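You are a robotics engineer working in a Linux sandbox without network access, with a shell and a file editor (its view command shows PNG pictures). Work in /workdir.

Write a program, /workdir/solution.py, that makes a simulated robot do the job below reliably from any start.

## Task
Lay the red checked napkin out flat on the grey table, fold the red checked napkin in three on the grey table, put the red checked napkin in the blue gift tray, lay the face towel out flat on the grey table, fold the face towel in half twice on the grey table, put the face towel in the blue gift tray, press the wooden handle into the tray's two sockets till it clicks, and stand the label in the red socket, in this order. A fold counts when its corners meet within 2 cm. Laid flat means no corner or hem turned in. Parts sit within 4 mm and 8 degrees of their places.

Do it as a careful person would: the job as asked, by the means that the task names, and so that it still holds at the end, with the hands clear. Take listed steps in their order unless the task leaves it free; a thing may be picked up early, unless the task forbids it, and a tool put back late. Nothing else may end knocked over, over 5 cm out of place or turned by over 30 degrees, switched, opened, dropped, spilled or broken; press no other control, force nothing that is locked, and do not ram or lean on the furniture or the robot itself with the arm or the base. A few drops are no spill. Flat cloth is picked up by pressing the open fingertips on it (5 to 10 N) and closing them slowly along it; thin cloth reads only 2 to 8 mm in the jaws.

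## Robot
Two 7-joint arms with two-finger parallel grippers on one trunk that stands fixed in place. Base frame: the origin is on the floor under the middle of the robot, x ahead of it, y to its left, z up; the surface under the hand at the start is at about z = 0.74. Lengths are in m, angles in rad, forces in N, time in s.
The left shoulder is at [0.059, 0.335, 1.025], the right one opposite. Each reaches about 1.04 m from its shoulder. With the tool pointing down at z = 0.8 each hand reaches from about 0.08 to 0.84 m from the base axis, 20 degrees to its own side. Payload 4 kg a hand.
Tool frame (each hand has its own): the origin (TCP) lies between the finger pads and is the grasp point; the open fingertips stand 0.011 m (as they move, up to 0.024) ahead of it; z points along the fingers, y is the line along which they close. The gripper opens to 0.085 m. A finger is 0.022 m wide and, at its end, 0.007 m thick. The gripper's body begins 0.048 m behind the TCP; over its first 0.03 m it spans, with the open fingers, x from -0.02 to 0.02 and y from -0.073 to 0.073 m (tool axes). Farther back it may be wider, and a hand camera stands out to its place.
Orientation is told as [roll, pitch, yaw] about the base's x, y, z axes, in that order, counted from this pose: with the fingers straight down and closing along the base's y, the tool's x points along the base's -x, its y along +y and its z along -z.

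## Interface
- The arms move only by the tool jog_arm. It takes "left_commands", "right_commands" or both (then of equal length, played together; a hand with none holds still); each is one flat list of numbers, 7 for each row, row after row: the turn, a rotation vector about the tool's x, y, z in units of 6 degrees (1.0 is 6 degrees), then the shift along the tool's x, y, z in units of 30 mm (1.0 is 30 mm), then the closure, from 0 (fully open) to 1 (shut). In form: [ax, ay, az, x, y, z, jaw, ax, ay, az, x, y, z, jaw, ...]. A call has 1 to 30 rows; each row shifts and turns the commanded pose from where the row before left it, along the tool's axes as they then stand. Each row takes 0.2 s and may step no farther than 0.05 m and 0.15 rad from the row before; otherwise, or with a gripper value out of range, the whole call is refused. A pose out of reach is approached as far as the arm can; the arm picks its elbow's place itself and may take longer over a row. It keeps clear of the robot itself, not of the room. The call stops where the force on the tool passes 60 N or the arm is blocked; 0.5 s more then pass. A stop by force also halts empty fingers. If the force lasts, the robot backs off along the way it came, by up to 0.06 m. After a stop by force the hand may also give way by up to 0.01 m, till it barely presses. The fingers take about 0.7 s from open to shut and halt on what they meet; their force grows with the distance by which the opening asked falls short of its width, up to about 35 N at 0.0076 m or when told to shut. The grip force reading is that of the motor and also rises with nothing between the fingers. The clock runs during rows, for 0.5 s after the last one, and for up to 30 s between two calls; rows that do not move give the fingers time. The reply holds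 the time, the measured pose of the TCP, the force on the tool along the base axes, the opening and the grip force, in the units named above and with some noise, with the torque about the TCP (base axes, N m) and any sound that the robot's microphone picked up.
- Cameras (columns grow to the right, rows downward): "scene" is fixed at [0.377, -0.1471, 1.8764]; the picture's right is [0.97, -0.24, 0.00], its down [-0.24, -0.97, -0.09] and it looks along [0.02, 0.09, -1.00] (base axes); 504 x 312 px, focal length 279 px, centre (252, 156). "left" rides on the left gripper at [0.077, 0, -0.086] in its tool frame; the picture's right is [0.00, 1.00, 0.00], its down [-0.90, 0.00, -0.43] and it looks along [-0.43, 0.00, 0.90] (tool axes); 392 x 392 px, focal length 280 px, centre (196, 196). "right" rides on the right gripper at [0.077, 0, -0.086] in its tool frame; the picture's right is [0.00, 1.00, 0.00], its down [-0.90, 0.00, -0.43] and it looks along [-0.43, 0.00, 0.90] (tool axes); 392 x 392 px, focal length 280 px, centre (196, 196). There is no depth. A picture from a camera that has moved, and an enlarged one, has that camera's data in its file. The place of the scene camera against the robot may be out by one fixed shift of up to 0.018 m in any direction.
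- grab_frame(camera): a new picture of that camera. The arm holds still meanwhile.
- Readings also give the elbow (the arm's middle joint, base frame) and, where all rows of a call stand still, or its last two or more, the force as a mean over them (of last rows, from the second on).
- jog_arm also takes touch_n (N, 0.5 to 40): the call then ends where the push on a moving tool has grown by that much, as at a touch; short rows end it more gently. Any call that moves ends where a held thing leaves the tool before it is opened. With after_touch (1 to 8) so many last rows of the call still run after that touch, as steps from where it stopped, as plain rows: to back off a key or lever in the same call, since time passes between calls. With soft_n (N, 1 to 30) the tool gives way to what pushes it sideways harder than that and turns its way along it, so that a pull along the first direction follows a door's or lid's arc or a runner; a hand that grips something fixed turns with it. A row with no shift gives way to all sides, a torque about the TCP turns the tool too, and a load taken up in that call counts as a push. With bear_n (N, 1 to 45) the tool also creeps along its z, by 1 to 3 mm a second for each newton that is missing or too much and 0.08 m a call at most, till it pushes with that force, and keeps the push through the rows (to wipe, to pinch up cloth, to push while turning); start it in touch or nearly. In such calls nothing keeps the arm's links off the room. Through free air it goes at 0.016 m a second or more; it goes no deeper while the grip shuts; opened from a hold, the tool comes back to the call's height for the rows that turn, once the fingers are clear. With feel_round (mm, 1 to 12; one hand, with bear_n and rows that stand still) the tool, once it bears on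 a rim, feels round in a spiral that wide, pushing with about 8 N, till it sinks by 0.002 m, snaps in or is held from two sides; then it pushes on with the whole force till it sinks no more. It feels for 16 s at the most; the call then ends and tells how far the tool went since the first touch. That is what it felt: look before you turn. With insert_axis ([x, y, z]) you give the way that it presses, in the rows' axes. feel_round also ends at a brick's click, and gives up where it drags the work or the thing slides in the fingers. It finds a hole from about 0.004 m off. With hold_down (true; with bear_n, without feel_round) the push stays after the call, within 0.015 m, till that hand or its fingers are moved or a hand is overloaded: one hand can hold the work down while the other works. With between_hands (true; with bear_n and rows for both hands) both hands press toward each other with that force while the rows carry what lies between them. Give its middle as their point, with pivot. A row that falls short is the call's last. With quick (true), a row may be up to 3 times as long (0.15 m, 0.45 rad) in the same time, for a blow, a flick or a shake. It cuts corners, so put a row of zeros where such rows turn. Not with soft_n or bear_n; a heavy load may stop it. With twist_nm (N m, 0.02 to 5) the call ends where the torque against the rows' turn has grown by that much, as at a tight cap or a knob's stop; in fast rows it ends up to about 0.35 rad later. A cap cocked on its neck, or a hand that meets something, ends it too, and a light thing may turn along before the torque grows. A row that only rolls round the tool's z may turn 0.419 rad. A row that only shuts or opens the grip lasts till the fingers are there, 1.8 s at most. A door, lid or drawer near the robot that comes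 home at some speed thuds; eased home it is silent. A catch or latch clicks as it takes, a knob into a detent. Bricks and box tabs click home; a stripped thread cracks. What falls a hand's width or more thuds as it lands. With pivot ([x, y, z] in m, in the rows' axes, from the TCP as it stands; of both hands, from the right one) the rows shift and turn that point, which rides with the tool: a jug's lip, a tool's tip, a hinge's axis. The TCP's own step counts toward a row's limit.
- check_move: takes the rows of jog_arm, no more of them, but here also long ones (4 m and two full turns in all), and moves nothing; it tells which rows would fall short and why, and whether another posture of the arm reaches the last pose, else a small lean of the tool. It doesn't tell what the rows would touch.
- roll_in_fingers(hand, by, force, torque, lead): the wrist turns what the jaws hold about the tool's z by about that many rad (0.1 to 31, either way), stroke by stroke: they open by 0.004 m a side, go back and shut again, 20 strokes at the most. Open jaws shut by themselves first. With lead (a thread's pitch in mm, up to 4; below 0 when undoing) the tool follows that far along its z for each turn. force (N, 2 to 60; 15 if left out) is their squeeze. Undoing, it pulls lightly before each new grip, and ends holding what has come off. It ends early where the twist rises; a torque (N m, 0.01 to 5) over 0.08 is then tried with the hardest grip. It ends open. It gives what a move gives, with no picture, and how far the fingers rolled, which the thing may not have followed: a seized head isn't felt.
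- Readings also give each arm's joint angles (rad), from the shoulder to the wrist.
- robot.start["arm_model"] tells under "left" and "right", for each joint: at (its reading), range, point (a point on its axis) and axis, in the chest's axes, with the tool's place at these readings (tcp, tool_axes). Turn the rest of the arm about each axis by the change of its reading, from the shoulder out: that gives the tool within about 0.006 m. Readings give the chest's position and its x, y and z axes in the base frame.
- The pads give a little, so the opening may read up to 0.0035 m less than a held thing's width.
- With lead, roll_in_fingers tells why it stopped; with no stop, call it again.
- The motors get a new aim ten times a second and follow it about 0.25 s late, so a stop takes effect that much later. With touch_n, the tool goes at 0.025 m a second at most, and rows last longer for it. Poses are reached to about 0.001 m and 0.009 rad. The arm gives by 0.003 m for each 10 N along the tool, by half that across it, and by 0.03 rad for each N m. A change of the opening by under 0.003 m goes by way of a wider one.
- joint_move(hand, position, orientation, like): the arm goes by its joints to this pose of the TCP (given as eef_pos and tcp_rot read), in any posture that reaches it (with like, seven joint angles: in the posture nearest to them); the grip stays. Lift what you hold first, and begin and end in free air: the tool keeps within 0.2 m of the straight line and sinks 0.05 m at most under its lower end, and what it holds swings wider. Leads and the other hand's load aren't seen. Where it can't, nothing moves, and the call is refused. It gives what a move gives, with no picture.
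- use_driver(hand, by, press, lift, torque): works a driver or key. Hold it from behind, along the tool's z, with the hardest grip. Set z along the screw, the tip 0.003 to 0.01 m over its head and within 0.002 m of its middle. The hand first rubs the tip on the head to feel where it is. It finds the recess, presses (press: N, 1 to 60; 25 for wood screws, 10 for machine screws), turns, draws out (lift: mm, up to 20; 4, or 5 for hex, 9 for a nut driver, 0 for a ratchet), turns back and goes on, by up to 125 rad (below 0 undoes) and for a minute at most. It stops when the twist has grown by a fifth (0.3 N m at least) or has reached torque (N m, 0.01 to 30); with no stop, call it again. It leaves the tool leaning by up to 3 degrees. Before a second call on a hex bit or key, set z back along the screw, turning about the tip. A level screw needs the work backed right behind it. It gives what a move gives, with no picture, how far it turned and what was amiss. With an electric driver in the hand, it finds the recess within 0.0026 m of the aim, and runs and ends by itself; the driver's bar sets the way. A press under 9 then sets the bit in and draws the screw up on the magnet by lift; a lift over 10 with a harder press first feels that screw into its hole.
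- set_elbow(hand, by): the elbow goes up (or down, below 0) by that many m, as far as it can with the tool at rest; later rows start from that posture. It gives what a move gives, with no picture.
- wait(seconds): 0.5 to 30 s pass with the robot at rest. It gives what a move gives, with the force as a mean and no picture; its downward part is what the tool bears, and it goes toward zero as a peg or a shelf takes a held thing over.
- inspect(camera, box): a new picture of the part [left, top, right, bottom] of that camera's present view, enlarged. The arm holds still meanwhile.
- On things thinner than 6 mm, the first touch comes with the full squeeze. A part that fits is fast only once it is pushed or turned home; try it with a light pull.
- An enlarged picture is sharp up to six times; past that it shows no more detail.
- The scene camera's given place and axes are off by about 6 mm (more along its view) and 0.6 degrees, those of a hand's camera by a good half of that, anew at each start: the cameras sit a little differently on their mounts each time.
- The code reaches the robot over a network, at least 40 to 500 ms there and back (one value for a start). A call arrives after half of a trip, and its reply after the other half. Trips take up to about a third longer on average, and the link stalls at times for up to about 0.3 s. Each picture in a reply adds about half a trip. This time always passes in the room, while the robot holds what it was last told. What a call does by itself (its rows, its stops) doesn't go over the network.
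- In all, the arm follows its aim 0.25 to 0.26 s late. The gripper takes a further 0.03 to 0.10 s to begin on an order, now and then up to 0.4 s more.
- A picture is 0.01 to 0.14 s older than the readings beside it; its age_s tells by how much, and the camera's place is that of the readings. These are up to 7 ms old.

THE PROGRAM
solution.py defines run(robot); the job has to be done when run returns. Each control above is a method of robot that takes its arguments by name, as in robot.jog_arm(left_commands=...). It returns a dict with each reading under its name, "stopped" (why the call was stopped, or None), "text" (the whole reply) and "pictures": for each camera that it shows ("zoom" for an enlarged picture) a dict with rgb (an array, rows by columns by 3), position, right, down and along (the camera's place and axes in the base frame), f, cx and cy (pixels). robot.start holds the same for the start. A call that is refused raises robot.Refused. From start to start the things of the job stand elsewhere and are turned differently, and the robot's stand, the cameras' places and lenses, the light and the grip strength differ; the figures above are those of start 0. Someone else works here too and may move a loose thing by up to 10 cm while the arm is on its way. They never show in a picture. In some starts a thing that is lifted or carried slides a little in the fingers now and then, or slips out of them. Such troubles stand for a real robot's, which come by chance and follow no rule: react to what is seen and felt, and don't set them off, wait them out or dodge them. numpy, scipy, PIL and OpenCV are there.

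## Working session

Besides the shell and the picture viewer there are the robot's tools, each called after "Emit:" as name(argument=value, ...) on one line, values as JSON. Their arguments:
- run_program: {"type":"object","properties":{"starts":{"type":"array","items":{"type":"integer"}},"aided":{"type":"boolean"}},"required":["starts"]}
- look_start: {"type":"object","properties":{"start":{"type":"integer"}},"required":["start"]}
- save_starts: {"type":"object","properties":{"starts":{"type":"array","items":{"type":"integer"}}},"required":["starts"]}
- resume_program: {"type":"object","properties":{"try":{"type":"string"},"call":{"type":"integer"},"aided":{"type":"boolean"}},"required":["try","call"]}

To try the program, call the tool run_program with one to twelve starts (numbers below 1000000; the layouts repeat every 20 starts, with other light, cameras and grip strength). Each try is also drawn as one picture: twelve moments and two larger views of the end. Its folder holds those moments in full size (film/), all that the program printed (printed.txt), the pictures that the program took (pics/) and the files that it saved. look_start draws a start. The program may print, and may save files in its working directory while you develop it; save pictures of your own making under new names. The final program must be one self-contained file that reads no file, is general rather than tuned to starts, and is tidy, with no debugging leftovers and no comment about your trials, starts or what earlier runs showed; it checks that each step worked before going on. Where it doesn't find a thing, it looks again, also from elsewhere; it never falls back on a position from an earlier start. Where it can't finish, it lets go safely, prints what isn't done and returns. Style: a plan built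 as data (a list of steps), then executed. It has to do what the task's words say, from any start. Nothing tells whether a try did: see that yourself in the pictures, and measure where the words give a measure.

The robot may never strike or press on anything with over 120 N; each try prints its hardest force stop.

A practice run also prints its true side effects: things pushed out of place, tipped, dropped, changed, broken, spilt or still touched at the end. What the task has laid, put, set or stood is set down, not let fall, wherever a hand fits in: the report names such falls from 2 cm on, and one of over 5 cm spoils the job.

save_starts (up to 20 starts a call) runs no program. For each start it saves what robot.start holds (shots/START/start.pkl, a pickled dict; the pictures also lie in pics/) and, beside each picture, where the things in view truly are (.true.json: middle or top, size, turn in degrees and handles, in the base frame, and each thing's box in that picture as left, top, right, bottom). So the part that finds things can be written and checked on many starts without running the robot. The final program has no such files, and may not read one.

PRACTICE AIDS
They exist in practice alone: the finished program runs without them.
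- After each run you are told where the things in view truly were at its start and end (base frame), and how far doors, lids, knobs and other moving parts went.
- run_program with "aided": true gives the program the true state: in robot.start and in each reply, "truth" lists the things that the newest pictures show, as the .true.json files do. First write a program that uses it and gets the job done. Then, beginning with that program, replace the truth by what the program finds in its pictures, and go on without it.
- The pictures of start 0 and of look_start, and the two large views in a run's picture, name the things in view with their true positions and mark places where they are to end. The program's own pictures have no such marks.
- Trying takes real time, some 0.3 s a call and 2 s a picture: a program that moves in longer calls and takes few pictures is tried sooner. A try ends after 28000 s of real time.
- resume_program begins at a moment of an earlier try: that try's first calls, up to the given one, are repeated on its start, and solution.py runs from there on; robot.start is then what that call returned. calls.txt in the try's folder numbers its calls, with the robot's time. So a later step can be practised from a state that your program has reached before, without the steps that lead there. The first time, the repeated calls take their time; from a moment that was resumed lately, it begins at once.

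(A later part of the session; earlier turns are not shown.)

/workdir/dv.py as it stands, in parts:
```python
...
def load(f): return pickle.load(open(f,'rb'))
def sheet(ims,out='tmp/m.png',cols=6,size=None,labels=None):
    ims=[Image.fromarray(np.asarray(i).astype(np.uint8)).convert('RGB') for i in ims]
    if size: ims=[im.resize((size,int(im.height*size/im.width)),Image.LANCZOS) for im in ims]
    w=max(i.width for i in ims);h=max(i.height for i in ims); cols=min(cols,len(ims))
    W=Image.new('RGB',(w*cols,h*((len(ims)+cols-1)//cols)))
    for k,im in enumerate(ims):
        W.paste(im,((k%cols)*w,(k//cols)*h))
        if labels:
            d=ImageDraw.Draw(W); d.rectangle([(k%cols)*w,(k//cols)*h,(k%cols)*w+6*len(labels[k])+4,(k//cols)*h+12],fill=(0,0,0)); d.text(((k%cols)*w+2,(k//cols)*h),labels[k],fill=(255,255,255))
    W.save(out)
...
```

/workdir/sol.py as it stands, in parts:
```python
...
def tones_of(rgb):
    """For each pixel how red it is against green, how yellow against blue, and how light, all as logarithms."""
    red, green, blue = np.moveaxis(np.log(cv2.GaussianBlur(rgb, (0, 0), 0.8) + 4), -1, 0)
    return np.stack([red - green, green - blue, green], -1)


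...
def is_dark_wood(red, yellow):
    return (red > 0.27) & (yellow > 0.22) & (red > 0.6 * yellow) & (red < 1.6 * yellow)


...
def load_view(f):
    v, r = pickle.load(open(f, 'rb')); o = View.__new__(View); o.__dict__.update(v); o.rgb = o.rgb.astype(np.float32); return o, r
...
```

```bash
cd /workdir; cat lv.py; cat dv.py | head -n 40; ls runs/028_start101/v*.pkl | tail -n 22; ls runs/028_start109/v*.pkl | tail -n 1; cat > t26.py <<'E'
import sys,glob,pickle,numpy as np,cv2
from sol import *
import dv
ims=[]
for k in (101,109,113):
    fs=sorted(glob.glob(f'runs/028_start{k}/v*.pkl'))
    for f in fs:
        v,r=load_view(f)
        if r['right_opening']>0.08 and abs(r['right_tcp_rot'][2]+1.57)<0.3 and v.f>600 and r['time']>200 and abs(v.eye[2]-1.052)<0.02:
            im=np.clip(v.rgb,0,255).astype(np.uint8).copy()
            red,yellow,_=np.moveaxis(tones_of(v.rgb),-1,0)
            m=is_dark_wood(red,yellow)
            cs=cv2.findContours(m.astype(np.uint8),cv2.RETR_LIST,cv2.CHAIN_APPROX_NONE)[0]
            cv2.drawContours(im,cs,-1,(0,255,0),1)
            cv2.putText(im,f'{k} {f[-7:-4]}',(5,20),0,0.7,(255,0,255),2)
            ims.append(cv2.resize(im,(300,300)))
print(len(ims))
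while len(ims)%6: ims.append(ims[0]*0)
cv2.imwrite('tmp/m.png',np.vstack([np.hstack(ims[i:i+6]) for i in range(0,len(ims),6)])[...,::-1])
E
python3 t26.py
```

```text
import sys,pickle,numpy as np
from dv import sheet
run,cols,size=sys.argv[1],int(sys.argv[2]),int(sys.argv[3]); ims=[];labs=[]
for a in sys.argv[4:]:
    k,ns=a.split(':')
    for n in ns.split(','):
        ims.append(pickle.load(open(f'runs/{run}_start{k}/v{int(n):03d}.pkl','rb'))[0]['rgb']); labs.append(f'{k}/{n}')
sheet(ims,cols=cols,size=size,labels=labs)
import sys,glob,pickle,numpy as np,cv2
from PIL import Image, ImageDraw
def load(f): return pickle.load(open(f,'rb'))
def sheet(ims,out='tmp/m.png',cols=6,size=None,labels=None):
    ims=[Image.fromarray(np.asarray(i).astype(np.uint8)).convert('RGB') for i in ims]
    if size: ims=[im.resize((size,int(im.height*size/im.width)),Image.LANCZOS) for im in ims]
    w=max(i.width for i in ims);h=max(i.height for i in ims); cols=min(cols,len(ims))
    W=Image.new('RGB',(w*cols,h*((len(ims)+cols-1)//cols)))
    for k,im in enumerate(ims):
        W.paste(im,((k%cols)*w,(k//cols)*h))
        if labels:
            d=ImageDraw.Draw(W); d.rectangle([(k%cols)*w,(k//cols)*h,(k%cols)*w+6*len(labels[k])+4,(k//cols)*h+12],fill=(0,0,0)); d.text(((k%cols)*w+2,(k//cols)*h),labels[k],fill=(255,255,255))
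    W.save(out)
def lab(f): return f.split('/')[-2].split('start')[-1]+'/'+f.split('/')[-1][:-4]
if __name__=='__main__':
    fs=sys.argv[3:]
    sheet([load(f)[0]['rgb'] if f.endswith('pkl') else np.array(Image.open(f).convert('RGB')) for f in fs],cols=int(sys.argv[1]),size=int(sys.argv[2]),labels=[lab(f.replace('/pics','')) for f in fs])
runs/028_start101/v034.pkl
runs/028_start101/v035.pkl
runs/028_start101/v036.pkl
runs/028_start101/v037.pkl
runs/028_start101/v038.pkl
runs/028_start101/v039.pkl
runs/028_start101/v040.pkl
runs/028_start101/v041.pkl
runs/028_start101/v042.pkl
runs/028_start101/v043.pkl
runs/028_start101/v044.pkl
runs/028_start101/v045.pkl
runs/028_start101/v046.pkl
runs/028_start101/v047.pkl
runs/028_start101/v048.pkl
runs/028_start101/v049.pkl
runs/028_start101/v050.pkl
runs/028_start101/v051.pkl
runs/028_start101/v052.pkl
runs/028_start101/v053.pkl
runs/028_start101/v054.pkl
runs/028_start101/v055.pkl
runs/028_start109/v056.pkl
15
```

View /workdir/tmp/m.png

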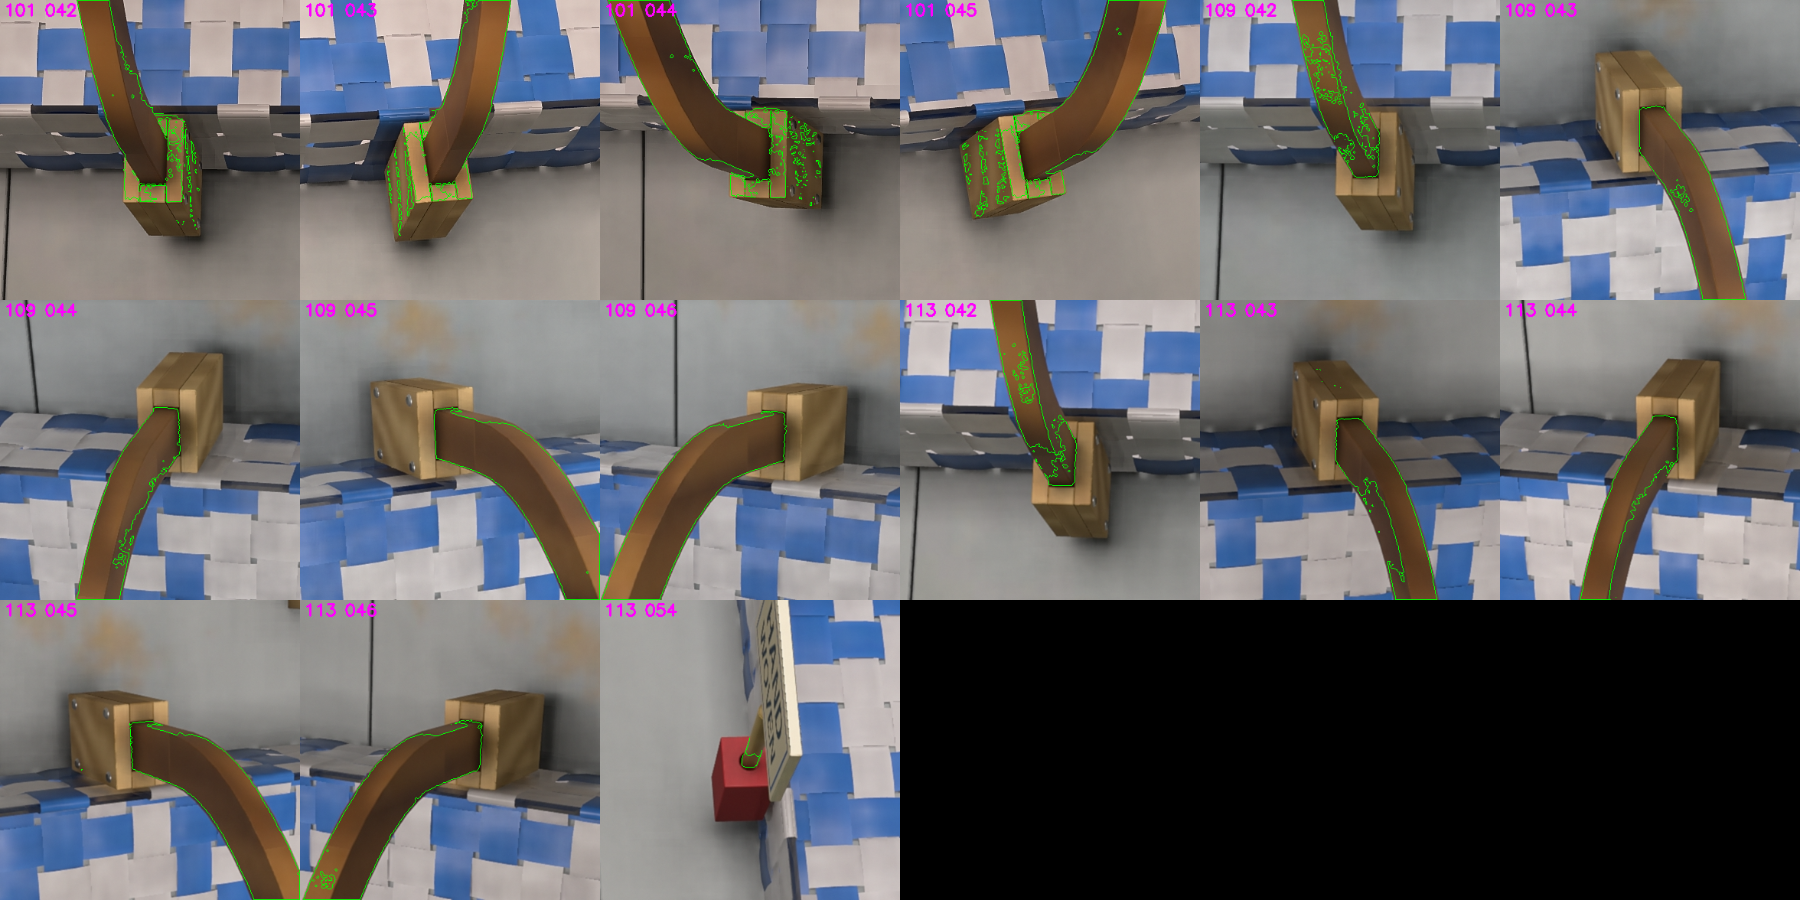

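```bash
cd /workdir; cat src/50_cloth.py src/54_fold.py
```

```text
# ------------------------------------------------------------ cloth handling

Pinch = namedtuple("Pinch", "gap margin force tilt")      # margin: from the rim to the outer finger's pad
Cloth = namedtuple("Cloth", "name side thickness pinch mask checked")
Grip = namedtuple("Grip", "poses bites pinch")

NAPKIN = Cloth("red checked napkin", 0.263, 0.002, Pinch(0.032, 0.007, 7, 0), napkin_mask, True)
TOWEL = Cloth("face towel", 0.277, 0.004, Pinch(0.03, 0.009, 7, 0), towel_mask, False)
PRESS = Pinch(0.012, 0.012, 4, 0)
AHEAD, LEFT = np.array([1.0, 0.0]), np.array([0.0, 1.0])
V = dict()


def lean_for(spacing):
    """How far two hands that stand this far apart lean outward, so that their cameras clear each other."""
    return float(np.clip(np.arccos(np.clip((spacing / 2 - 0.01) / 0.13, -1, 1)) - 0.725, 0.0, 0.62))


def side_by_side(middle, z, turn, spacing, twists=(0, 0)):
    """Poses for two hands that lean away from each other; their fingers close along `turn`."""
    poses = {}
    for hand, twist in zip(HANDS, twists):
        lean = lean_for(spacing)
        pitch, roll = np.arctan(np.tan(lean) * np.cos(twist)), np.arcsin(np.sin(lean) * np.sin(twist))
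        poses[hand] = fingertips_at(middle + SIDE[hand] * spacing / 2 * heading(turn + QUARTER), z,
                                    turn + SIDE[hand] * QUARTER + twist, pitch, roll)
    return poses


def spot_of(bite, pinch):
    return bite.at + bite.inward * (pinch.gap / 2 + pinch.margin)


class ClothWork:
    """Finding, pinching, lifting and laying one cloth."""

    def __init__(self, things, cloth):
        self.things, self.worker, self.arms, self.cloth = things, things.worker, things.arms, cloth
        self.at = LOOKOUTS[1]                 # where to look first
        self.outline = None                   # as last seen, till a hand comes near
        self.base = TABLE_Z
        self.parts = (1, 1)                   # into how many parts the folds divide its two sides

    @property
    def layers(self):
        return self.parts[0] * self.parts[1]

    @property
    def lane(self):
        return self.worker.lane

    def top(self):
        return self.base + self.cloth.thickness * self.layers

    def wipe_hands(self):
        """Draws each open hand low over the table, so that cloth that clings to it comes off."""
        for hand in HANDS:
            spots = [fingertips_at((x, self.lane + dy), TABLE_Z + z, SIDE[hand] * 1.2, pitch) for x, dy, z, pitch in
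                     ((0.4, 0, 0.25, 0), (0.42, 0, 0.03, 0), (0.5, 0.06, 0.03, 0.4), (0.56, -0.06, 0.03, -0.4), (0.62, 0, 0.03, 0), (0.6, 0, 0.25, 0))]
            self.worker.go({hand: spots}, {hand: FULL_OPENING})

    def look(self):
        """Finds the cloth where it was left, or else anywhere on the table."""
        for _ in range(2):
            for outline in self.worker.sightings(self.cloth.mask, self.top(), self.at):
                self.outline, self.at = outline, outline.middle
                log('area', outline.area, 'len', np.array([e.length for e in outline.edges()]), 'fault', np.array([e.fault for e in outline.edges()]), 'mid', outline.middle, outline.whole)
                true_corners(self, outline)
                return outline
            self.wipe_hands()
        raise StepFailed("the %s is nowhere to be seen" % self.cloth.name)

    # Choosing how the hands stand.

    def pinch_poses(self, hand, bite, yaw, pinch):
        """The poses with this yaw, upright ones first, in which the hand can pinch the rim here."""
        reach, spot = self.arms.reach[hand], spot_of(bite, pinch)
        if spot[0] - pinch.gap / 2 < TABLE_X[0] + 0.008:
            return []
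        z = self.base if pinch.tilt > 0 else self.top()
        roll = pinch.tilt * np.sign(heading(yaw + QUARTER) @ bite.inward)
        poses = [fingertips_at(spot, z, yaw, pitch, roll, pinch.gap) for pitch in (0, 0.15, -0.15, 0.3, -0.3, 0.45, -0.45, 0.6, -0.6)]
        return [p for p in poses if reach.can_wind(p) and max(reach.shortfall(p), reach.shortfall(shifted(p, dz=0.05))) <= 0
                and clearance(p, pinch.gap, self.worker.blocks.values()) > 0.004]

    def all_pinch_poses(self, hand, bite, pinch):
        yaws = [nearest_turn(bearing(bite.inward) + way * QUARTER, SIDE[hand] * 2.2) for way in (1, -1)]
        return [p for yaw in yaws for p in self.pinch_poses(hand, bite, yaw, pinch)]

    def one_hand_grip(self, bite, pinch, hands=HANDS):
        """The easiest hand and pose to pinch the rim here with fingers that close across it, or None."""
        options = [(3 * abs(p[4]) + 0.15 * abs(p[3]) - SIDE[h] * (p[1] + 0.1) * 3, Grip({h: p}, {h: bite}, pinch))
                   for h in hands if h == "left" or len(hands) == 1 or bite.at[1] < 0.05 for p in self.all_pinch_poses(h, bite, pinch)]
        return min(options, key=lambda o: o[0])[1] if options else None

    def steady_grip(self, bites, pinch, travel, turn=0.0):
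        """The easiest poses for two hands to pinch the rim at these places, then go this far and turn this much, or None."""
        options = []
        for order in (bites, bites[::-1]):
            across = order[0].at - order[1].at
            if abs(nearest_turn(bearing(across) - QUARTER, 0)) > 1.95:
                continue
            choices = [[p for p in self.all_pinch_poses(h, b, pinch) if self.arms.reach[h].can_wind(p + [*travel, 0, turn, 0, 0])]
                       for h, b in zip(HANDS, order)]
            for p, q in itertools.product(*choices):
                short = sum(max(0, self.arms.reach[h].shortfall(shifted(r, *travel, 0.03))) for h, r in zip(HANDS, (p, q)))
                cost = abs(p[4]) + abs(q[4]) + 0.12 * (abs(p[3]) + abs(q[3])) + 8 * short + 0.2 * unit(across)[0]
                options.append((cost, Grip(dict(left=p, right=q), dict(zip(HANDS, order)), pinch)))
        return next((g for _, g in sorted(options, key=lambda o: o[0]) if hands_apart(*g.poses.values(), pinch.gap) > 0.015), None)

    def lifting_grip(self, bites, pinch):
        """The easiest poses for two hands to pinch the rim at these places and bring it side by side, or None."""
        options = []
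        for order, way in itertools.product((bites, bites[::-1]), (1, -1)):
            turn = nearest_turn(bearing(spot_of(order[0], pinch) - spot_of(order[1], pinch)) - QUARTER, 0)
            askew = [nearest_turn(bearing(-way * b.inward) - turn, 0) for b in order]
            if abs(turn) > 1.95 or np.abs(askew).sum() > 3.3:
                continue
            choices = [self.pinch_poses(h, b, turn + SIDE[h] * QUARTER + a, pinch) for h, b, a in zip(HANDS, order, askew)]
            for p, q in sorted(itertools.product(*choices), key=lambda pq: pq[0][4] ** 2 + pq[1][4] ** 2):
                if hands_apart(p, q, pinch.gap) > 0.015:
                    cost = abs(p[4]) + abs(q[4]) + 0.3 * abs(turn) + np.abs(askew).sum()
                    options.append((cost, Grip(dict(left=p, right=q), dict(zip(HANDS, order)), pinch)))
                    break
        return min(options, key=lambda o: o[0])[1] if options else None

    # Taking hold and letting go.

    def press_on(self, poses, pinch):
        """Sets the open fingertips down from just above and presses them on the cloth."""
        self.arms.move({h: shifted(p, dz=-0.002) for h, p in poses.items()}, speed=0.02, touch_n=4)
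        self.arms.hold({h: pinch.gap for h in poses}, 3, bear_n=pinch.force)
        state(self.arms, 'touch', list(poses))

    def come_over(self, grip):
        self.outline = None
        return self.worker.go({h: [shifted(p, dz=max(CARRY_Z - p[2], 0.1)), shifted(p, dz=0.012)] for h, p in grip.poses.items()},
                              {h: grip.pinch.gap for h in grip.poses})

    @staticmethod
    def inner_side(grip, hand):
        return np.sign(heading(grip.poses[hand][3] + QUARTER) @ grip.bites[hand].inward)

    def work_fingers(self, grip, hands, gap, rows=4, **options):
        """Opens or shuts the fingers while the inner ones stand still."""
        arms, tracks, gaps = self.arms, {}, {}
        for hand in hands:
            inward = self.inner_side(grip, hand) * heading(arms.aim[hand][3] + QUARTER)
            gaps[hand] = np.linspace(arms.gap[hand], gap, rows + 1)[1:]
            tracks[hand] = [shifted(arms.aim[hand], *(inward * (arms.gap[hand] - g) / 2)) for g in gaps[hand]]
        arms.play(tracks, gaps, **options)

    def take(self, grip, tries=3, thickness=0.0006):
        """Pinches the cloth and tells whether every hand holds this much of it."""
        arms, pinch, poses = self.arms, grip.pinch, grip.poses
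        if not self.come_over(grip):
            return False
        for attempt in range(tries):
            log('pinch', tuple(pinch), attempt)
            self.press_on(poses, pinch)
            self.work_fingers(grip, poses, 0, bear_n=pinch.force)
            state(arms, 'shut', list(poses))
            arms.move({h: shifted(arms.aim[h], *(grip.bites[h].inward * 0.003), 0.012) for h in poses}, speed=0.04)
            state(arms, 'lifted', list(poses))
            poses = {h: shifted(p, *(grip.bites[h].inward * 0.004 * (pinch.margin < 0.02))) for h, p in poses.items() if arms.opening(h) < thickness}
            if not poses or attempt == tries - 1:
                break
            partly = [h for h in poses if arms.holding(h)]
            if partly:
                arms.move({h: shifted(arms.aim[h], *(grip.bites[h].inward * -0.003), -0.011) for h in partly}, speed=0.04)
                self.press_open(grip, partly)
            pinch = pinch._replace(gap=pinch.gap + 0.004, force=pinch.force + 2)
            poses = {h: p + [0, 0, 0, 0, 0, 0.06 * self.inner_side(grip, h)] for h, p in poses.items()}
            arms.move({h: shifted(p, dz=0.012) for h, p in poses.items()}, {h: pinch.gap for h in poses})
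        return not poses

    def let_go(self, hands):
        """Opens the fingers, rises and opens them fully, so that nothing clings to them."""
        arms = self.arms
        arms.hold({h: max(0.04, arms.gap[h]) for h in hands})
        arms.move({h: shifted(arms.aim[h], dz=max(0.0, 0.93 - arms.aim[h][2])) for h in hands})
        arms.hold({h: FULL_OPENING for h in hands})

    def press_open(self, grip, hands):
        """Undoes the pinch: the fingertips press on the cloth again and spread it."""
        self.arms.hold({h: 0 for h in hands}, 3, bear_n=3)
        self.work_fingers(grip, hands, grip.pinch.gap, bear_n=3)
        self.arms.move({h: shifted(self.arms.aim[h], dz=0.02) for h in hands})


Fold = namedtuple("Fold", "edge pinch thickness offset parts")      # offset: where the edge lands, from its opposite one

RIDGE = 0.018                                 # how high a pinch stands up between the fingers
HEM_SCOOP = Pinch(0.055, -0.006, 8, 0.13)     # the outer finger stands on the table and sweeps up all the layers
STRIP_SCOOP = Pinch(0.05, -0.004, 8, 0.08)
SQUARE_SCOOP = Pinch(0.05, -0.008, 8, 0.25)
# The inner layer of a second fold comes out too long; the first fold shifts it, so that both its ends share the excess.
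FIRST_FOLD = Fold(AHEAD, TOWEL.pinch, 0.0006, (0.002, -0.008), (2, 1))
SECOND_FOLD = Fold(LEFT, HEM_SCOOP, 0.0055, (-0.004, 0.004), (2, 2))


class Folding(Spreading):
    """Folds a flat cloth and brings it into the tray."""

    def check_shape(self, slack=0.0):
        """Looks at the cloth, which has to lie as the rectangle that its folds make."""
        edges = sorted(self.look().edges(), key=lambda e: e.length)
        errors = [e.length - self.cloth.side / n - 0.002 for e, n in zip(edges, np.repeat(self.parts, 2))]
        draw(self.outline, [], 'o'); log('#shape', self.parts, np.round(np.array(errors) * 1000), round(max(e.fault for e in edges) * 1000)); record(self)
        if max(*np.abs(errors), *(e.fault for e in edges)) > 0.017 + slack:
            raise StepFailed("the corners of the %s do not meet" % self.cloth.name)

    def pick_up(self, grip_for, thickness):
        """Pinches the cloth with the grip chosen for its outline, and tells both. A vain pinch leaves it as it lay."""
        for _ in range(3):
            if self.outline is None:
                self.check_shape()
            outline, grip = self.outline, grip_for(self.outline)
            if grip is None:
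                break
            log('fold', tuple(grip.pinch), np.round(list(grip.poses.values()), 2).tolist())
            if self.take(grip, 2, thickness):
                return outline, grip
            if self.arms.holders():
                self.press_open(grip, self.arms.holders())
            self.let_go(grip.poses)
        raise StepFailed("the %s is not to be pinched with all its layers" % self.cloth.name)

    def bear(self, paths, **options):
        """Moves the hands that hold the cloth."""
        reply = self.arms.move(paths, **options)
        if reply["stopped"] or not all(map(self.arms.holding, paths)):
            state(self.arms, 'hang', list(paths))
            self.at = tips_of(self.arms.aim[next(iter(paths))])[:2]
            raise StepFailed("the %s slipped out of the fingers" % self.cloth.name)

    def glide(self, grip, lines, path, speed=0.08):
        """Goes through (way, height) along each hand's line (start, direction)."""
        self.bear({h: [fingertips_at(start + way * s, TABLE_Z + z, *grip.poses[h][3:5]) for s, z in path]
                   for h, (start, way) in lines.items()}, speed=speed)

    def lines_across(self, outline, edge, grip, offset=(0, 0)):
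        """For each hand, the line from its place on this edge to the matching place on the opposite one."""
        lines = {}
        for hand, bite in grip.bites.items():
            start, end = (min((b.at for b in e.bites(0.0155)), key=lambda at: abs((at - bite.at) @ edge.way))
                          for e in (edge, outline.edge(edge.inward)))
            lines[hand] = start, (end + 1.2 * np.array(offset) - start) / self.cloth.side
        return lines

    def release(self, outward, sweep):
        """Opens the fingers of both hands, and lets the inner ones tip the standing fold outward."""
        arms = self.arms
        state(arms, 'down')
        arms.hold({h: 0.02 if sweep else 0.05 for h in HANDS})
        if sweep:
            arms.move({h: shifted(arms.aim[h], *(outward * sweep)) for h in HANDS}, speed=0.05)
        middle = np.mean([arms.aim[h][:2] for h in HANDS], axis=0)
        arms.move({h: [shifted(arms.aim[h], dz=0.05), shifted(arms.aim[h], *(0.03 * unit(arms.aim[h][:2] - middle)), 0.14)] for h in HANDS})

    def fold_in_half(self, fold):
        side, level = self.cloth.side, self.cloth.thickness * self.layers * 2
        radius = side / 2 - fold.pinch.margin - fold.pinch.gap
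        outline, grip = self.pick_up(lambda o: self.steady_grip(o.edge(fold.edge).bites(0.014), fold.pinch, -2 * radius * fold.edge), fold.thickness)
        edge = outline.edge(fold.edge)
        self.glide(grip, self.lines_across(outline, edge, grip, V.get(fold.parts, fold.offset)),
                   [(side / 2 - radius * np.cos(t), level + max(0.004, 0.7 * radius * np.sin(t))) for t in np.linspace(0, np.pi, 9)[1:]])
        self.release(edge.inward, 0)
        self.parts, self.at = fold.parts, outline.middle + edge.inward * side / 4
        self.check_shape()

    def hem_below(self, hand, start, way):
        """How far along this line the cloth on the table begins, seen from the hand that holds its upper part."""
        here = tips_of(self.arms.aim[hand])[:2]
        m = Map(self.worker.picture(hand), TABLE_Z + 0.002, (here[0] - 0.13, here[0] + 0.13), (here[1] - 0.13, here[1] + 0.13))
        points = m.place(np.argwhere(self.cloth.mask(m))) - start
        aside = np.abs(points @ left_of(unit(way)))
        firsts = [(points[np.abs(aside - d) < 0.001] @ way).min(initial=1.0) / (way @ way) for d in np.arange(0.016, 0.06, 0.002)]
        return float(np.percentile(firsts, 35))

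    def fold_in_three(self):
        """Lifts the cloth at a third of its length, lays the long part out and folds back over it with the short part tucked in."""
        third = self.cloth.side / 3
        drop = third - RIDGE
        outline, grip = self.pick_up(lambda o: self.steady_grip(o.edge(AHEAD).bites(0.014), Pinch(2 * RIDGE, drop, 7, 0), -0.07 * AHEAD), 0.0006)
        edge = outline.edge(AHEAD)
        lines, first = self.lines_across(outline, edge, grip), edge.middle[0] - 0.535
        self.glide(grip, lines, [(third + RIDGE, 0.06), (first, third + drop + 0.014)], 0.1)
        self.settle(HANDS)
        self.glide(grip, lines, [(first + 0.004, third + drop + 0.004), (first + third + 0.016, drop), (first + 0.045, 0.052)], 0.06)
        hems = {h: np.clip(self.hem_below(h, *lines[h]), first - 0.03, first + 0.02) for h in HANDS}
        log('# hems', np.array(list(hems.values())) - first)
        lines = {h: (start + way * hems[h], way) for h, (start, way) in lines.items()}
        self.glide(grip, lines, [(RIDGE + 0.012, 0.03), (RIDGE, 3 * self.cloth.thickness + 0.003)], 0.06)
        self.release(-edge.inward, 0.025)
        self.parts, self.at = (3, 1), edge.middle + edge.inward * (first + third / 2)
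        self.check_shape()

    def check_in_tray(self, tray, floor):
        self.at, self.base = tray.middle, floor
        self.check_shape(0.005)
        tray = self.things.find_tray()
        if (np.abs(tray.local(self.outline.ring)) > [tray.length / 2, tray.width / 2]).any():
            raise StepFailed("the %s hangs over the tray's rim" % self.cloth.name)

    def strip_into_tray(self):
        """Lets the strip hang from both hands by its closed edge, turns it to run along the tray and lays it across the floor."""
        def turn_for(outline):
            return nearest_turn(tray.angle - bearing(outline.edge(AHEAD).way), QUARTER, np.pi)

        arms, tray = self.arms, self.things.find_tray()
        outline, grip = self.pick_up(lambda o: self.steady_grip(o.edge(AHEAD).bites(0.02), STRIP_SCOOP, -0.15 * LEFT, turn_for(o) + 0.3), 0.0026)
        edge, turn = outline.edge(AHEAD), turn_for(outline)
        left, right = (tips_of(arms.aim[h])[:2] for h in HANDS)
        middle, half = (left + right) / 2, (left - right) / 2
        drop, outward = self.cloth.side / 3 - grip.pinch.gap - grip.pinch.margin + 0.003, -heading(bearing(edge.inward) + turn)
        touch, high = tray.at(-0.015) - outward * 0.047, tray.top + drop + 0.05
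        stations = [(middle + edge.inward * 0.03, 0, TABLE_Z + drop + 0.01), (middle + edge.inward * 0.03, 0, high)]
        stations += [(middle + (touch - middle) * t ** 2, t, high) for t in np.linspace(0, 1, 7)[1:]]
        stations += [(touch, 1, TRAY_FLOOR + drop + 0.025), (touch + outward * (drop + 0.012), 1, TRAY_FLOOR + 0.022),
                     (touch + outward * (drop + 0.02), 1, TRAY_FLOOR + 0.011)]
        paths = {h: [self.worker.reaching(h, centre + SIDE[h] * (np.linalg.norm(half) - 0.001) * heading(bearing(half) + turn * t), z,
                                          arms.aim[h][3] + turn * t, arms.aim[h][4] * (1 - t)) for centre, t, z in stations] for h in HANDS}
        self.bear({h: p[:-2] for h, p in paths.items()}, speed=0.12, spin=0.45)
        state(arms, 'hang')
        self.settle(HANDS)
        arms.move({h: p[-2:] for h, p in paths.items()}, speed=0.06)
        self.release(outward, 0.025)
        arms.move({"left": shifted(arms.aim["left"], 0, 0.2, 0.06), "right": shifted(arms.aim["right"], dz=0.1)})
        self.check_in_tray(tray, TRAY_FLOOR)

    def square_into_tray(self):
        """Lets the folded cloth hang by its last crease and lays it along the tray, on top of what lies there."""
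        arms, hand, tray, floor = self.arms, "right", self.things.find_tray(), TRAY_FLOOR + 0.008
        outline, grip = self.pick_up(lambda o: self.one_hand_grip(Bite(o.edge(LEFT).middle, o.edge(LEFT).inward), SQUARE_SCOOP, [hand]), 0.008)
        here, inward, length = arms.aim[hand], outline.edge(LEFT).inward, outline.edge(AHEAD).length
        drop, yaw = length - grip.pinch.gap - grip.pinch.margin, nearest_turn(tray.angle - QUARTER, -0.9, np.pi)
        start, along = tips_of(here)[:2], -self.inner_side(grip, hand) * heading(yaw + QUARTER)
        touch = tray.middle - along * (length / 2 + 0.005)
        path = [fingertips_at(start + inward * drop * (1 - np.cos(t)) * 0.7, TABLE_Z + 0.02 + drop * np.sin(t), here[3]) for t in (0.5, 1, QUARTER)]
        path += [shifted(path[-1], dz=0.075), fingertips_at(touch, TABLE_Z + drop + 0.095, yaw), fingertips_at(touch, floor + drop + 0.03, yaw)]
        self.bear({hand: path}, speed=0.12, spin=0.6)
        state(arms, 'hang', [hand])
        self.settle([hand])
        level = floor + self.layers * self.cloth.thickness
        arms.move({hand: [fingertips_at(touch + along * (drop + 0.015) * np.sin(t), level + (floor + drop + 0.03 - level) * (1 - t / QUARTER), yaw)
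                          for t in np.linspace(0, QUARTER, 6)[1:]]}, speed=0.07)
        state(arms, 'down', [hand])
        self.work_fingers(grip, [hand], grip.pinch.gap)
        arms.move({hand: shifted(arms.aim[hand], dz=0.15)})
        self.check_in_tray(tray, floor)
```

```bash
cd /workdir; cat src/52_spread.py; cat summ.py; cat t24.py; cat build.sh
```

```text
Lay = namedtuple("Lay", "trail tip trust turned")     # where a laid cloth trails, the tip it was held by, if that is a corner
Choice = namedtuple("Choice", "worth bites whole_hem trust")
SHORTEST_HEM = 0.112                          # that both hands can pinch side by side


class Spreading(ClothWork):
    """Turns a heap into a flat square, by taking it up at the best corners and hems that show and drawing it out."""

    def settle(self, hands):
        self.arms.hold({h: 0 for h in hands}, 4)

    def lay_by_tip(self, hand, yaw, trust):
        """Lets the cloth hang from this hand and draws it along the table."""
        arms, x, y = self.arms, 0.45, self.lane - 0.16
        here = arms.aim[hand]
        length = self.cloth.side * 1.41 - 0.045
        start = fingertips_at((x, y), TABLE_Z + length + 0.02, yaw)
        arms.move({hand: [shifted(here, dz=np.clip(start[2] - here[2], 0, 0.2)),
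                          np.r_[here[:2] * 0.7 + start[:2] * 0.3, start[2] + 0.03, here[3] * 0.7 + yaw * 0.3, 0, 0],
                          shifted(start, dz=0.03)]}, speed=0.2)
        state(arms, 'hang', [hand])
        if arms.holding(hand):
            self.settle([hand])
            arms.move({hand: [start] + [fingertips_at((x, y + length * np.sin(t)), TABLE_Z + 0.012 + (length + 0.008) * (1 - t / QUARTER), yaw)
                                        for t in np.linspace(0, QUARTER, 6)[1:]]}, speed=0.14)
        self.at = np.array([x, self.lane + 0.02])
        trust *= arms.holding(hand)
        self.let_go([hand])
        return Lay(-LEFT, np.array([x, y + length + 0.02]), trust, False)

    def carry(self, stations, **options):
        poses = [side_by_side(np.array(s[0]), *s[1:]) for s in stations]
        return self.arms.move({h: [p[h] for p in poses] for h in HANDS}, **options)

    def spacing(self):
        return np.linalg.norm(tips_of(self.arms.measured("left")) - tips_of(self.arms.measured("right")))

    def lay_by_hem(self, grip, whole_hem, turn_over):
        """Lifts the cloth by two points of its rim, pulls it taut and draws it out over the table."""
        arms, side = self.arms, self.cloth.side
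        left, right = (tips_of(arms.aim[h])[:2] for h in HANDS)
        middle, spacing = (left + right) / 2, np.linalg.norm(left - right)
        turn = nearest_turn(bearing(left - right) - QUARTER, 0)
        twists = np.array([arms.aim[h][3] - turn - SIDE[h] * QUARTER for h in HANDS])
        way = np.sign(heading(turn + twists[0]) @ grip.bites["left"].inward) * (1 if turn_over else -1)
        centre, top = np.array([0.49, self.lane]), TABLE_Z + side + 0.06
        self.carry([(middle + (centre - middle) * t * t, TABLE_Z + 0.1 + (top - TABLE_Z - 0.1) * min(1, 1.5 * t),
                     turn * (1 - t), spacing, twists * (1 - t)) for t in np.linspace(0, 1, 7)], speed=0.18)
        if not whole_hem and len(arms.holders()) == 2:
            self.carry([(centre, top, 0, s) for s in np.linspace(spacing, side * 1.45, 5)[1:]], speed=0.025, touch_n=3)
            log('stretched', spacing, self.spacing())
            spacing = self.spacing() - 0.008
            self.carry([(centre, top, 0, spacing)])
        state(arms, 'hang')
        y = self.lane + max(0.0, spacing - side) / 2
        length = side if spacing < side * 1.05 else side * 0.8
        start, end = (0.34, 0.385 + length) if way > 0 else (0.68, (0.62 if whole_hem else 0.645) - min(length, 0.263))
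        if len(arms.holders()) == 2:
            self.carry([((start, y), top, 0, spacing)], speed=0.15)
            self.settle(HANDS)
        if len(arms.holders()) == 2:
            path = [(start + (end - start) * np.sin(t), 0.02 + (length - 0.02) * (1 - t / QUARTER)) for t in np.linspace(0, QUARTER, 6)]
            self.carry([((x, y), TABLE_Z + z, 0, spacing) for x, z in path + [(end, self.cloth.thickness + 0.005)]], speed=0.13)
            state(arms, 'down')
        held = arms.holders()
        if len(held) == 1 and arms.aim[held[0]][2] > TABLE_Z + 0.06:
            arms.move({other(held[0]): self.worker.parked(other(held[0]))}, {other(held[0]): FULL_OPENING})
            return self.lay_by_tip(held[0], 0.0, 0.6)
        self.at = np.array([0.5, y])
        if len(held) == 2 and not turn_over:
            self.press_open(grip, HANDS)
        self.let_go(HANDS)
        return Lay(-way * AHEAD, None, 0.0, turn_over)

    def hem_trust(self, outline, corner, k, length):
        """From 0 to 1: how likely this stretch of the rim is a hem and not a crease."""
        inward = left_of(corner.ways[k]) * (1, -1)[k]
        return outline.along_checks(corner.at, corner.ways[k], max(length, 0.02), inward) if self.cloth.checked else 0.85

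    def corner_trust(self, outline, lay):
        """From 0 to 1 for each tip of the outline: how likely it is a corner of the cloth."""
        trust = {}
        for c in outline.corners:
            hems = [self.hem_trust(outline, c, k, min(c.lengths[k], 0.045)) for k in (0, 1)]
            trust[c] = max(c.squareness * np.sqrt(hems[0] * hems[1]), 0.1)
            if lay and lay.tip is not None:
                if (outline.ring @ lay.trail).max() - c.at @ lay.trail < 0.01:
                    trust[c] = max(trust[c], 0.35)
                if np.linalg.norm(c.at - lay.tip) < 0.04:
                    trust[c] = max(trust[c], 0.7 * lay.trust)
        return trust

    def hem_choices(self, outline, trust):
        """Ways to take the cloth up by a corner and a second point of its hem."""
        side = self.cloth.side
        for c, k in itertools.product(outline.corners, (0, 1)):
            run, length = c.runs[k], c.lengths[k]
            if not 0.04 < length < side + 0.02:
                continue
            way = unit(run[-1] - c.at) if length > SHORTEST_HEM else c.ways[k]
            inward = left_of(way) * (1, -1)[k]
            partner = max([trust[d] for d in outline.corners if np.linalg.norm(d.at - run[-1]) < 0.02], default=0)
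            share = min(length / side, 1)
            worth = np.sqrt(trust[c] * self.hem_trust(outline, c, k, length)) * (0.1 + 0.6 * share + 0.6 * partner * share ** 8)
            second = c.at + way * (max(length, SHORTEST_HEM) - 0.016)
            for depth in (0.0, 0.01, 0.02, 0.03):
                if outline.covers(second + np.outer(depth + np.array([0.006, 0.02, 0.04]), inward)):
                    bites = [Bite(c.at + way * 0.016, inward), Bite(second + inward * depth, inward)]
                    yield Choice(worth * (1 - 8 * depth), bites, share > 0.96, trust[c])
                    break

    def choices(self, outline, lay):
        """The ways to take the cloth up: by one tip, by a hem, or by two corners."""
        side, trust = self.cloth.side, self.corner_trust(outline, lay)
        tips = {c: Bite(c.at + c.inward * 0.012, c.inward) for c in outline.corners}
        spread = np.clip((outline.area / side ** 2 - 0.3) / 0.3, 0, 1)
        found = [Choice(1e-4, [Bite(outline.middle - way * 0.024, way)], False, 0.0) for way in (AHEAD, LEFT)]
        for c, tip in tips.items():
            worth = 0.07 + 0.07 * trust[c] + 0.04 * (outline.middle - c.at) @ c.inward / side
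            again = lay and lay.tip is not None and np.linalg.norm(c.at - lay.tip) < 0.04
            found.append(Choice(worth * (1 - 0.7 * spread) * (0.6 if again else 1), [tip], False, trust[c]))
        if outline.area < 0.24 * side ** 2 or self.base != TABLE_Z or outline.middle[1] > self.lane + 0.2:
            return found
        found += self.hem_choices(outline, trust)
        for c, d in itertools.combinations(outline.corners, 2):
            span = np.linalg.norm(c.at - d.at) / side
            if 0.35 < span < 1.03:
                found.append(Choice((0.45 + 0.4 * span) * trust[c] * trust[d], [tips[c], tips[d]], False, trust[c]))
        return found

    def best_grip(self, outline, lay, whim):
        """The most promising choice that the hands can reach. Some chance keeps it from repeating a vain one."""
        def rated(choice):
            places = np.array([b.at for b in choice.bites])
            worth = choice.worth * (1 - 0.2 * unit(places[0] - places[-1])[0] ** 2) * np.exp(whim * self.worker.chance.normal())
            if lay and lay.tip is None and (places @ lay.trail).max() < (outline.ring @ lay.trail).min() + 0.04:
                worth *= 0.1 if lay.turned else 0.6
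            elif lay and lay.turned and (places @ lay.trail).min() < (outline.ring @ lay.trail).min() + 0.04:
                worth *= 0.4
            return choice._replace(worth=worth)

        best = None
        for choice in sorted(map(rated, self.choices(outline, lay)), key=lambda c: -c.worth):
            if best and choice.worth < best[1].worth:
                break
            bites = choice.bites
            grip = self.lifting_grip(bites, self.cloth.pinch) if len(bites) == 2 else self.one_hand_grip(bites[0], self.cloth.pinch)
            if grip is not None:
                worth = choice.worth * (1 - 0.8 * max(abs(p[4]) for p in grip.poses.values()) * (len(bites) == 1))
                if not best or worth > best[1].worth:
                    best = grip, choice._replace(worth=worth)
        if not best:
            raise StepFailed("no hand can reach the " + self.cloth.name)
        choice = best[1]; bites = choice.bites
        log('choice', choice.worth, [np.round(b.at, 3).tolist() for b in bites], choice.whole_hem, choice.trust, whim)
        draw(outline, [b.at + b.inward * d for b in bites for d in (0, 0.02)], 'o')
        return best

    def take_up_and_lay(self, outline, lay, whim, turn_over):
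        """One round of unfolding."""
        grip, choice = self.best_grip(outline, lay, whim)
        if not self.take(grip):
            self.let_go(grip.poses)
            return None
        self.base, self.parts = TABLE_Z, (1, 1)
        if len(grip.poses) == 2:
            if turn_over: log('#flip')
            return self.lay_by_hem(grip, choice.whole_hem, turn_over)
        (hand, p), = grip.poses.items()
        yaw = 0.0 if self.inner_side(grip, hand) < 0 else np.pi
        if lay and lay.tip is not None and np.linalg.norm(lay.tip - p[:2]) < 0.07:
            yaw = self.worker.chance.uniform(0.6, 2.6)
        return self.lay_by_tip(hand, SIDE[hand] * max(yaw, 0.3 * (hand == "right")), choice.trust)

    def slide(self, edge, tucks):
        """Draws the cloth over the table by fingertips pressed on one hem, which pulls out pleats and sets it square."""
        arms, outward = self.arms, -np.sign(edge.inward[0])
        goal = np.array([0.685 if outward > 0 else 0.335, self.lane])
        insets = [0.02 + max([1.41 * np.linalg.norm(b - a) for a, b in tucks if np.linalg.norm(a - end) < 0.01], default=0) for end in edge.ends]
        grip = self.steady_grip(edge.bites(insets), PRESS, goal - edge.middle)
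        draw(self._o, [b.at for b in edge.bites(insets)], 'o'); log('#slide')
        if grip is None or not self.come_over(grip):
            return
        self.press_on(grip.poses, PRESS)
        ends = {h: goal + SIDE[h] * LEFT * (np.linalg.norm(b.at - edge.middle) + 0.002) for h, b in grip.bites.items()}
        arms.move({h: shifted(arms.aim[h], *(spot_of(Bite(ends[h], -outward * AHEAD), PRESS) - spot_of(b, PRESS)))
                   for h, b in grip.bites.items()}, speed=0.05, bear_n=PRESS.force)
        state(arms, 'slid')
        arms.move({h: shifted(arms.aim[h], dz=0.12) for h in HANDS})
        self.at = self.at + goal - edge.middle

    def turn_out(self, place, rim):
        """One finger holds the cloth down while the other one catches a turned-in flap, lifts it over and presses it out."""
        hinge, inward = np.clip(np.linalg.norm(rim - place) + 0.003, 0.014, 0.036), unit(rim - place)
        travel = 2 * hinge + 0.007
        pinch = Pinch(np.clip(0.083 - travel, 0.004, 0.024), travel + 0.005, 4, 0)
        grip = self.one_hand_grip(Bite(place, inward), pinch)
        draw(self._o, [place, rim], 'o'); log('#rub%.0f' % (np.linalg.norm(rim - place) * 1000), grip is not None)
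        if grip is None or not self.come_over(grip):
            return
        self.press_on(grip.poses, pinch)
        (hand, p), = grip.poses.items()
        gone = np.linspace(0, travel, int(travel / 0.0036) + 1)[1:]
        rise = np.interp(gone, [0.011, 0.5 * hinge + 0.009, hinge + 0.006, 1.5 * hinge + 0.005, travel], [0, 0.4, 0.6, 0.45, -0.04]) * min(hinge, 0.022)
        rolls = -self.inner_side(grip, hand) * np.arcsin(rise / (pinch.gap + gone + 0.007))
        held, offset = place + inward * (pinch.margin + pinch.gap), self.arms.aim[hand] - p
        track = [fingertips_at(held - inward * gap / 2 * np.cos(roll), self.top(), p[3], p[4], roll, gap) + offset
                 for gap, roll in zip(pinch.gap + gone, rolls)]
        self.arms.play({hand: track + track[-1:] * 4}, {hand: np.r_[pinch.gap + gone, [pinch.gap + travel] * 4]}, bear_n=pinch.force)
        state(self.arms, 'rubbed', [hand])
        self.arms.move({hand: shifted(self.arms.aim[hand], dz=0.12)})

    def is_flat(self, outline, slack):
        side = self.cloth.side
        return outline.area > (0.97 - 5 * slack) * side ** 2 and all(
            abs(e.length - side) < 0.01 + slack and e.fault < FLAT_WITHIN + slack for e in outline.edges())

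    def is_in_lane(self, outline):
        return abs(outline.edge(AHEAD).inward[1]) < 0.2 and abs(outline.middle[1] - self.lane) < 0.035 and 0.46 < outline.middle[0] < 0.56

    def spread(self):
        """Goes on until the cloth is seen to lie flat and square in the lane."""
        lay, slid, tried, best, vain = None, False, [], 0.0, 0
        for count in range(80):
            outline = self._o = self.outline or self.look()
            flat, share = self.is_flat(outline, np.interp(count, [20, 60], [0, 0.003])), outline.area / self.cloth.side ** 2
            if flat and self.is_in_lane(outline):
                draw(outline, [], 'o')
                self.base, self.parts = TABLE_Z, (1, 1)
                return
            if self.arms.reading['time'] > V['limit']: break
            self.outline = None
            trail = lay.trail if lay and lay.tip is None else AHEAD * np.sign(0.51 - outline.middle[0]) if flat else None
            tucks, turned = outline.tucks() if share > 0.78 else [], bool(lay and lay.turned)
            fresh = [(a, b) for a, b in tucks if len(tried) < 5 and not any(
                np.linalg.norm(a - c) < 0.025 and abs(np.linalg.norm(b - a) - np.linalg.norm(d - c)) < 0.004 for c, d in tried)]
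            if not slid and not turned and trail is not None and share > 0.8 and abs(outline.edge(trail).inward[1]) < 0.5:
                self.slide(outline.edge(trail), tucks)
                slid = True
            elif fresh and (turned or share > 0.87):
                for tuck in fresh:
                    self.turn_out(*tuck)
                tried += fresh
            else:
                best, vain = max(best, share), 0 if share > best + 0.02 else vain + 1
                small = any(np.linalg.norm(a - b) < 0.028 for a, b in tucks)
                turn_over = bool(tried and tucks) and not turned and (small or vain > 0) and share > 0.92
                lay = self.take_up_and_lay(outline, lay, min(0.05 + 0.04 * vain, 0.25), turn_over)
                slid, tried = False, []
        raise StepFailed("the %s does not come to lie flat" % self.cloth.name)
import sys,re,glob
for d in sorted(glob.glob(f'runs/{sys.argv[1]}_start*'),key=lambda d:int(d.split('start')[1])):
    if sys.argv[2:] and d.split('start')[1] not in sys.argv[2:]: continue
    out=[]
    for l in open(d+'/log.txt'):
        m=re.match(r'\s*\d+ (lifted|hang|down|probed) (l|r).*open ([0-9.]*)',l)
        if m:
            if m[1] in('lifted','probed') or float(m[3])<0.0007: out.append(m[1][0].replace('l','')+m[2]+'%.0f'%(float(m[3])*1e4))
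        elif 'STOP' in l: out.append('SLIP' if 'held thing' in l else 'REACH' if 'out of reach' in l else 'STOP')
        elif ' area ' in l: out.append('A%.0f |'%(float(l.split()[2])*1e4))
        elif ' slid l' in l: out.append('slide')
        elif l[6:].startswith('fold'): out.append('FOLD')
        elif l[6:].startswith('probe '): out.append(l[12:].strip().replace(' ',''))
        elif l[6:].startswith('#'): out.append(l[6:].strip())
    print(d.split('start')[1],' '.join(out))
import pickle,numpy as np,sys
from sol import *
from dv import sheet
ims=[];labs=[]
for run,k,ns in (('023',0,(10,13)),('023',0,(27,30)),('023',0,(52,55)),('023',3,(45,48)),('025',0,(50,53)),('025',1,(40,43))):
    for n,z in zip(ns,(0.75,0.758)):
        v,r=load_view(f'runs/{run}_start{k}/v{n:03d}.pkl')
        c=v.on_level(np.array(v.rgb.shape[:2])/2,z)
        m=Map(v,z,(c[0]-0.1,c[0]+0.1),(c[1]-0.1,c[1]+0.1))
        im=np.clip(m.rgb,0,255).astype(np.uint8)[::-1,::-1]
        g=cv2.resize(im,None,fx=2,fy=2,interpolation=cv2.INTER_CUBIC)
        for i in range(0,400,40): cv2.line(g,(i,0),(i,6),(255,0,0)); cv2.line(g,(0,i),(6,i),(255,0,0))
        ims.append(g); labs.append(f'{run}/{k}/{n}')
sheet(ims,cols=4,size=400,labels=labs)
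#!/bin/bash
# usage: build.sh body.py  -> solution.py and sol.py
cat src/[1-8]*.py src/90_dev.py > sol.py
[ -n "$1" ] && cat sol.py $1 > solution.py
python3 -m py_compile sol.py solution.py
```

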